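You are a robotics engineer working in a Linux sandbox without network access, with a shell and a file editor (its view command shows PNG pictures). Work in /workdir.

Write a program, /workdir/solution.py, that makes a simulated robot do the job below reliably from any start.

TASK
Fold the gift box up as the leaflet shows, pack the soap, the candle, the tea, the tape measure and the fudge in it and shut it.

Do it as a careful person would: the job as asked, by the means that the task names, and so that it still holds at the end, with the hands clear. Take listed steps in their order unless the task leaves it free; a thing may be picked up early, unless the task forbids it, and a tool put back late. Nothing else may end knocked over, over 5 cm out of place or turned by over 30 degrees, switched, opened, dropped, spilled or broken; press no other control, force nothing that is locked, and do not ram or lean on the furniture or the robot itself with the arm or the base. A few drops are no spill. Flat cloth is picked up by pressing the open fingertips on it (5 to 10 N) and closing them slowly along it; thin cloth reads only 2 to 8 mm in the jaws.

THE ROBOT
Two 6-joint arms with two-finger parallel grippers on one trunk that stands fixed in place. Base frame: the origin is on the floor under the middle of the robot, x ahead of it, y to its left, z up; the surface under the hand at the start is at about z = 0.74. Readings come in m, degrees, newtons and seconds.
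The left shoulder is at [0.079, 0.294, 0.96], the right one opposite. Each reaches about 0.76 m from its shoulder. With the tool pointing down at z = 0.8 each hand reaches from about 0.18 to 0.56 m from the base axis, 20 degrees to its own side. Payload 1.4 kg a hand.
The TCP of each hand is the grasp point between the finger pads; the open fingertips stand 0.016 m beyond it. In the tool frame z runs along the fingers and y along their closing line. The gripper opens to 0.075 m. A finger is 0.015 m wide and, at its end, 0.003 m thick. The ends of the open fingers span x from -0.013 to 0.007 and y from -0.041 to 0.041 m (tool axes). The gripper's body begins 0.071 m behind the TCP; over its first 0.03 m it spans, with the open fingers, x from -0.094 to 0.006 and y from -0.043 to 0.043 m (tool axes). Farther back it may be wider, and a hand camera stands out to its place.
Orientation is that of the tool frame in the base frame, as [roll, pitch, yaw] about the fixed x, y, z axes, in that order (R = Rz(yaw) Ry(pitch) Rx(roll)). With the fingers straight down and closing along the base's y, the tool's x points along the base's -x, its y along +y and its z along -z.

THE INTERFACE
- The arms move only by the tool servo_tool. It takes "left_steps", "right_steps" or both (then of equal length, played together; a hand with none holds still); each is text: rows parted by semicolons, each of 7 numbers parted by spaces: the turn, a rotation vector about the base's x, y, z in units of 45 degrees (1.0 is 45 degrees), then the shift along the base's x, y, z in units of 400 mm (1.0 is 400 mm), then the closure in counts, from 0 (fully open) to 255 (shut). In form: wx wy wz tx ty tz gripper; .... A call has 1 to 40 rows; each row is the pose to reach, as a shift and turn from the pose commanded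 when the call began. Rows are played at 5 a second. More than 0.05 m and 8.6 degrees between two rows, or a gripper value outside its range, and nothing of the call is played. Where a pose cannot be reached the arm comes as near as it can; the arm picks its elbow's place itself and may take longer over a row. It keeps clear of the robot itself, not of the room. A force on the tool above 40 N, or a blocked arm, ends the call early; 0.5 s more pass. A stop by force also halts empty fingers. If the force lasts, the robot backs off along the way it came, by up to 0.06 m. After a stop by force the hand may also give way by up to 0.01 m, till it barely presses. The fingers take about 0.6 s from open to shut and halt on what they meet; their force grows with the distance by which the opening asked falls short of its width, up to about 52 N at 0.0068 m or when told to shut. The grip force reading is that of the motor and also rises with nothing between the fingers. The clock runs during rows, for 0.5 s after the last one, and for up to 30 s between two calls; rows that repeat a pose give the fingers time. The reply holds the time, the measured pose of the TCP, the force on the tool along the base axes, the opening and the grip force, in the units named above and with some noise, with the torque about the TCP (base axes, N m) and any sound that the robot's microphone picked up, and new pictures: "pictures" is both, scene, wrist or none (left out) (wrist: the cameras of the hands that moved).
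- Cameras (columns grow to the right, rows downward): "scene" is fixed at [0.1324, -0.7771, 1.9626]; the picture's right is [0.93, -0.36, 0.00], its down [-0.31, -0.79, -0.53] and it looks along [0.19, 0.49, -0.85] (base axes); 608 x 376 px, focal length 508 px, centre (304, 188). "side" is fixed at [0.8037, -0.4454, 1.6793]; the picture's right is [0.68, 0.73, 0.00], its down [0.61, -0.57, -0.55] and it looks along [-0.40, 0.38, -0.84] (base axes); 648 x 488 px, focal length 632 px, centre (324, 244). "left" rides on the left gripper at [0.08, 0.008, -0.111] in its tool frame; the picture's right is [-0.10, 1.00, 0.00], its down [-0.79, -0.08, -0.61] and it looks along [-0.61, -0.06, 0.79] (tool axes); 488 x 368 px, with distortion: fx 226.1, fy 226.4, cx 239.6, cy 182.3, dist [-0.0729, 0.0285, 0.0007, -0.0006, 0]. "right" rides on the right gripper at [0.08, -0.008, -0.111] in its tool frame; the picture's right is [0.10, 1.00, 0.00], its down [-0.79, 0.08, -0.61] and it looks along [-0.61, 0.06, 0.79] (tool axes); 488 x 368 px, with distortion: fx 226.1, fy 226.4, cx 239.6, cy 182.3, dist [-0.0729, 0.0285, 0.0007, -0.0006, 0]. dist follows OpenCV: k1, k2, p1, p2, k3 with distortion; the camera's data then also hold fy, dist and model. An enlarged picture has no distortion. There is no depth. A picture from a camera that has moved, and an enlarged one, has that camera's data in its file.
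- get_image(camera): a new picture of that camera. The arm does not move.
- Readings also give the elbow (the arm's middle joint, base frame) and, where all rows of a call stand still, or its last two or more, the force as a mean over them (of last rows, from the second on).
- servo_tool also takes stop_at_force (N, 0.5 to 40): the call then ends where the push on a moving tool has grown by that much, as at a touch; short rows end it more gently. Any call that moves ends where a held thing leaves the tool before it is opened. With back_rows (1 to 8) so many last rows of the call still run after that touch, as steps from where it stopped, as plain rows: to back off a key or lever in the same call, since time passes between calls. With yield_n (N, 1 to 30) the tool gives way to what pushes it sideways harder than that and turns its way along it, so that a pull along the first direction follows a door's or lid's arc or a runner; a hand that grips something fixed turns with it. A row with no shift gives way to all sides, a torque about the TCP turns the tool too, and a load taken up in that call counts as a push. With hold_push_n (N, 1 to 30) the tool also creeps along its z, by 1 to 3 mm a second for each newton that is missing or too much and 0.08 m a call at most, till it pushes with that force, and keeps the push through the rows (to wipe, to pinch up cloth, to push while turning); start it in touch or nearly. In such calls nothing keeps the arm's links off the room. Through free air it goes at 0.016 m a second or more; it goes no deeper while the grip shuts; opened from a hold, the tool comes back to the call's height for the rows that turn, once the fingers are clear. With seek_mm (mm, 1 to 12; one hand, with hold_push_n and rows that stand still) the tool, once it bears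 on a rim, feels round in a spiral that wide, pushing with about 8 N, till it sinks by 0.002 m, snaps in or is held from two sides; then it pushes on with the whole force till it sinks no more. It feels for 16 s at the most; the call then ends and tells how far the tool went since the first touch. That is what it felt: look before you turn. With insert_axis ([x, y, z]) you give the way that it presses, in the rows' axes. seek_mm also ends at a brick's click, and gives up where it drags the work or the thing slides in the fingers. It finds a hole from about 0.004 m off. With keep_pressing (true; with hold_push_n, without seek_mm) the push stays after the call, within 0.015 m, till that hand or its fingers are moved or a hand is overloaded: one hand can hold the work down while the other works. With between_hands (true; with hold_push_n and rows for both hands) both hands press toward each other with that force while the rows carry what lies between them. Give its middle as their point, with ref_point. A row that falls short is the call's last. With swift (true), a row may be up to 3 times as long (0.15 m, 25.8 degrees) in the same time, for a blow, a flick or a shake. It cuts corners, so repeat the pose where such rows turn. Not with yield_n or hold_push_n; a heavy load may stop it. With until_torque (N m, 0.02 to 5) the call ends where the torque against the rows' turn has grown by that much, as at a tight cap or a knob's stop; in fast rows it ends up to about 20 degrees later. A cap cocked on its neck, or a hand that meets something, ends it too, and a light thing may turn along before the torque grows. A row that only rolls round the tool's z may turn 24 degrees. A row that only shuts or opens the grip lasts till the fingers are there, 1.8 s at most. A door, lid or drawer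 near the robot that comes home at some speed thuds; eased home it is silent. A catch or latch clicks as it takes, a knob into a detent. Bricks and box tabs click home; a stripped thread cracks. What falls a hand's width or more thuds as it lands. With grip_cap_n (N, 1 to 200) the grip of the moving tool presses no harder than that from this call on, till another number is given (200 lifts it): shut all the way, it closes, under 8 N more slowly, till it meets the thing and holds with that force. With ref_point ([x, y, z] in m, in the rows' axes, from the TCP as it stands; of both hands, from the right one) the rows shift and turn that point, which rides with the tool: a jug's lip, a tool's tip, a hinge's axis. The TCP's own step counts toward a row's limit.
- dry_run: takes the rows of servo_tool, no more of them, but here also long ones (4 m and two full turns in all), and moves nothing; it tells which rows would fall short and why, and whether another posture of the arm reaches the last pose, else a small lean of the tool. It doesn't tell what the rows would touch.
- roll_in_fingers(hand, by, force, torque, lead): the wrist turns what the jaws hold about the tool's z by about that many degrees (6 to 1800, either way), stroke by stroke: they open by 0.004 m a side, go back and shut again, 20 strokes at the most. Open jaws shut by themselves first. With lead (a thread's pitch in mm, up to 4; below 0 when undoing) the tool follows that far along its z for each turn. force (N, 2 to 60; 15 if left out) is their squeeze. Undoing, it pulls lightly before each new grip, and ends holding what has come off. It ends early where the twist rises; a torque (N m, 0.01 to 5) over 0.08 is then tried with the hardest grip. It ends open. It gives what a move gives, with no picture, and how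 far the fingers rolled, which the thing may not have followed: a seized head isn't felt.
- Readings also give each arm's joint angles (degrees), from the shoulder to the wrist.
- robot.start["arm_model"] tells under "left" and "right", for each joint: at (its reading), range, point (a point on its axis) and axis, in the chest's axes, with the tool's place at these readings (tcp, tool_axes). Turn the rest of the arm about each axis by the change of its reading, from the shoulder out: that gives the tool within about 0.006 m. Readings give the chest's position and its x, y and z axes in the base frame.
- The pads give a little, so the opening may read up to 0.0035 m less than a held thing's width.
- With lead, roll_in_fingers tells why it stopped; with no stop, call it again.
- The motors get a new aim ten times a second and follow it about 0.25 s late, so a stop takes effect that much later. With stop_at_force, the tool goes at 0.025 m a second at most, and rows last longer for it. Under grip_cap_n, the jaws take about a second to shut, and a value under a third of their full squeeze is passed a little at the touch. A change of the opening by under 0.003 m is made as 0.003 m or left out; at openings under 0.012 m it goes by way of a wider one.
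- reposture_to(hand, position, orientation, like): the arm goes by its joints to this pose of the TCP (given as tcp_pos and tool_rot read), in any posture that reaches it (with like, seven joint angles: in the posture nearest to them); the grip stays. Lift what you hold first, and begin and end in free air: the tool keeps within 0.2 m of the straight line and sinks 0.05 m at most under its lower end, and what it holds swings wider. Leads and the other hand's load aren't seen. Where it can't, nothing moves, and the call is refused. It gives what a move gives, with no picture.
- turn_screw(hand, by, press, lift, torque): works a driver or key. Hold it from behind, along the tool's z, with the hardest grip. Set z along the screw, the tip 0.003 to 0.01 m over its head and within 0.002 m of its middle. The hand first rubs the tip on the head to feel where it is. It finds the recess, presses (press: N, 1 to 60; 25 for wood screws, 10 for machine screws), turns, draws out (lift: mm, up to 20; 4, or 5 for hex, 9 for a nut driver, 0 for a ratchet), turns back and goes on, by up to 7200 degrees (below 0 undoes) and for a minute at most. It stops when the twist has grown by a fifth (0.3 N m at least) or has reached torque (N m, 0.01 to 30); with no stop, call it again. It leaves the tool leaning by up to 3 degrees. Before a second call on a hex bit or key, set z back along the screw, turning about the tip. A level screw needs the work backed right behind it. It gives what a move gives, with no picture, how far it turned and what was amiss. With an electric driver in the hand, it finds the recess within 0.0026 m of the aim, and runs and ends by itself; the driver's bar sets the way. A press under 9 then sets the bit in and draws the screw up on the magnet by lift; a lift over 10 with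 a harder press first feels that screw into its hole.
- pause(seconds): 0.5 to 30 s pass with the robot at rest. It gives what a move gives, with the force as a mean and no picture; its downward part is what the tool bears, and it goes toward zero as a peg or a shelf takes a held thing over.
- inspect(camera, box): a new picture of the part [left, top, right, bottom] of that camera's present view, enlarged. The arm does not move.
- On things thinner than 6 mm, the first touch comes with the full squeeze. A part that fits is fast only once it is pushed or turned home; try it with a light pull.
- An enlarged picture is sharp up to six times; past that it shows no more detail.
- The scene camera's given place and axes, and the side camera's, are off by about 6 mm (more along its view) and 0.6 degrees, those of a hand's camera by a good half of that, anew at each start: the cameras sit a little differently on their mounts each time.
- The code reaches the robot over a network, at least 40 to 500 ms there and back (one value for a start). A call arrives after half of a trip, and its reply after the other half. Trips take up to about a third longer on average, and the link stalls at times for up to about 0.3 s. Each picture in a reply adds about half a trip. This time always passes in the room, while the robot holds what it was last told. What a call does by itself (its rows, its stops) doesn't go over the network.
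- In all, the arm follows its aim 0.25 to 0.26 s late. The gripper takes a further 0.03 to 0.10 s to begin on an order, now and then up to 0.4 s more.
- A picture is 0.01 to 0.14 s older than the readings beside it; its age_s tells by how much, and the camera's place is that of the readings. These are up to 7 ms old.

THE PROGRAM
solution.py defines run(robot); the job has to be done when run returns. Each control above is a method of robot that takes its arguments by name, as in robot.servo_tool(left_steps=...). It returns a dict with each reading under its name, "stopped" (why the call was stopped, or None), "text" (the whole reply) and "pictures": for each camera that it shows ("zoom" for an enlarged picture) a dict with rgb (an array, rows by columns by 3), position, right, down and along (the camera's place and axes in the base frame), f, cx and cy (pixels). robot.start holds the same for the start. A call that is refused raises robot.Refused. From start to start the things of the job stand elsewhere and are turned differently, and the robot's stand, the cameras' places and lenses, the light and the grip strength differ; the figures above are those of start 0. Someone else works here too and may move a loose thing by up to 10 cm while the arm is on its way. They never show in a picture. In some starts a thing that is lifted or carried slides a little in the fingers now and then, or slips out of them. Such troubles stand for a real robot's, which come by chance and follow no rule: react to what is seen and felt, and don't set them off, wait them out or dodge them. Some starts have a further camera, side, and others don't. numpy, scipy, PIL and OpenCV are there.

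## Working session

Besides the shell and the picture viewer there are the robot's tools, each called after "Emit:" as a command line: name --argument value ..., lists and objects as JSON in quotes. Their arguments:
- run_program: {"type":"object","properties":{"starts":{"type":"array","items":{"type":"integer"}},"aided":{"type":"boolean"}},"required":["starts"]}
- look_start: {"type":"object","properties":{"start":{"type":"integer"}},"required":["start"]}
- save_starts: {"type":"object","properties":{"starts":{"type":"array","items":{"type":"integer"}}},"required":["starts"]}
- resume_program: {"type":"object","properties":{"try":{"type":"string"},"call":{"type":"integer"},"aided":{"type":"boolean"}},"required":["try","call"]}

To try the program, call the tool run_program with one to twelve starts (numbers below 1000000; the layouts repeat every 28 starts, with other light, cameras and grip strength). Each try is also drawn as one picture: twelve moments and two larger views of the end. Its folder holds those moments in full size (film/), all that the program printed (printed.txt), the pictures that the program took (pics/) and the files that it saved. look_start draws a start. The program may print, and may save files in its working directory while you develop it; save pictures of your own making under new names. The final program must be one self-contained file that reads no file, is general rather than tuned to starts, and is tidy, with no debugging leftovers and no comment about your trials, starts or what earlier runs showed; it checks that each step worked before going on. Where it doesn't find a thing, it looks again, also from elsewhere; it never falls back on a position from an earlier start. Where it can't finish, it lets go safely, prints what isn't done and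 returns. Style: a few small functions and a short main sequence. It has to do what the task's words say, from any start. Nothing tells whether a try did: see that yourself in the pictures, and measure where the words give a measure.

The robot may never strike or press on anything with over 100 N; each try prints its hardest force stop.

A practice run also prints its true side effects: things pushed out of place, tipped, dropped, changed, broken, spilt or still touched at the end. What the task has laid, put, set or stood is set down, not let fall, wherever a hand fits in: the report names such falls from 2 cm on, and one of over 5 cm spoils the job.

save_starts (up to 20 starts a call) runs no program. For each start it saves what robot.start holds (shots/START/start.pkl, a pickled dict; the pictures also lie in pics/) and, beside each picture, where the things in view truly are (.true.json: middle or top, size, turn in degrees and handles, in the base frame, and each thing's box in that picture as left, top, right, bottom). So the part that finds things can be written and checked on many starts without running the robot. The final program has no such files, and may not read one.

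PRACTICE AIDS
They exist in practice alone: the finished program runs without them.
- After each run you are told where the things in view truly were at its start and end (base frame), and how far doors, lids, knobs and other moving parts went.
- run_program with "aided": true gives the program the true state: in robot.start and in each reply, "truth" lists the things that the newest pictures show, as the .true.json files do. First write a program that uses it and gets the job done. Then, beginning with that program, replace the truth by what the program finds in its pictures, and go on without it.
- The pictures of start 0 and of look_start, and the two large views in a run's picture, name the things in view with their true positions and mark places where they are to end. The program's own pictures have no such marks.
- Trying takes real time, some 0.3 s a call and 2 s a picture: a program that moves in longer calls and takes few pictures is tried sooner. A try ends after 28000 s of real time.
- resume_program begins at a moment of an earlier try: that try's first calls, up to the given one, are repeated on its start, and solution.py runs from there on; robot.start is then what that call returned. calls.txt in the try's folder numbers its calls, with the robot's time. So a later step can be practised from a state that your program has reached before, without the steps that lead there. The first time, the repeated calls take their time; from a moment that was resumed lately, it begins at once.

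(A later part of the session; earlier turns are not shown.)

View /workdir/tmp/ends.png

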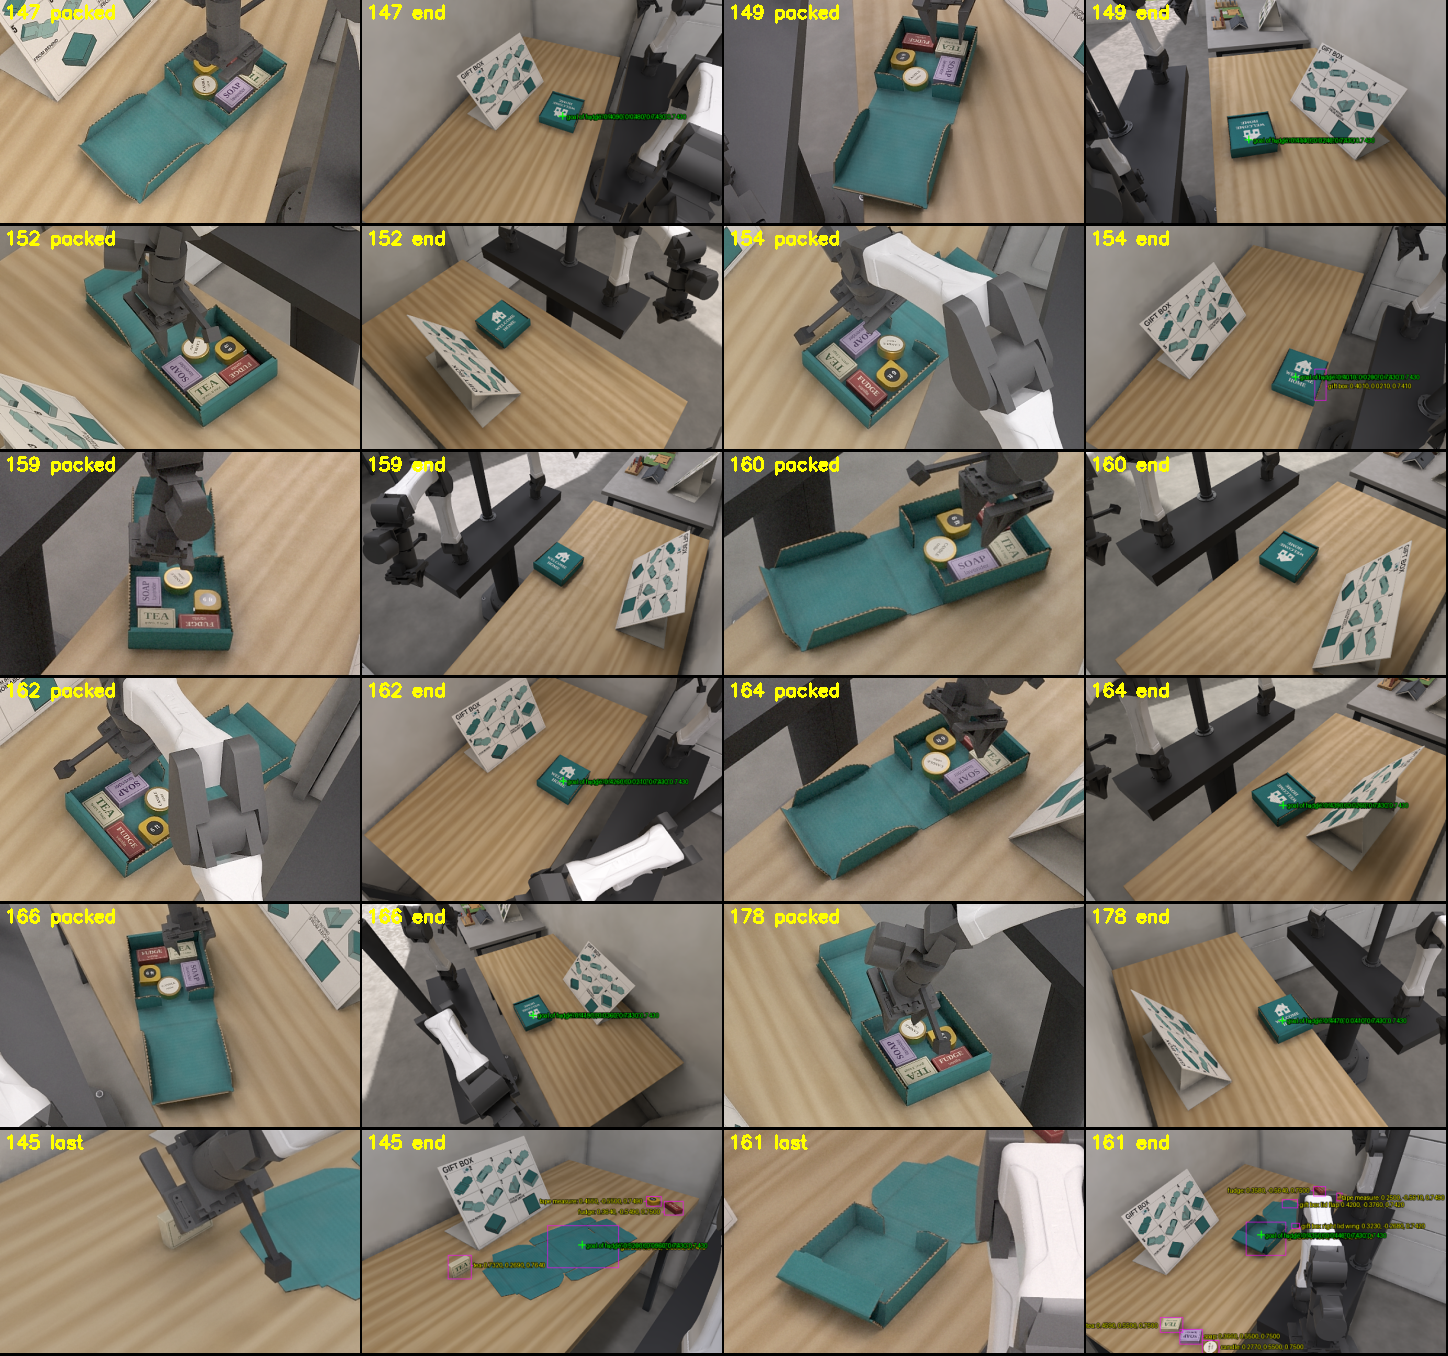

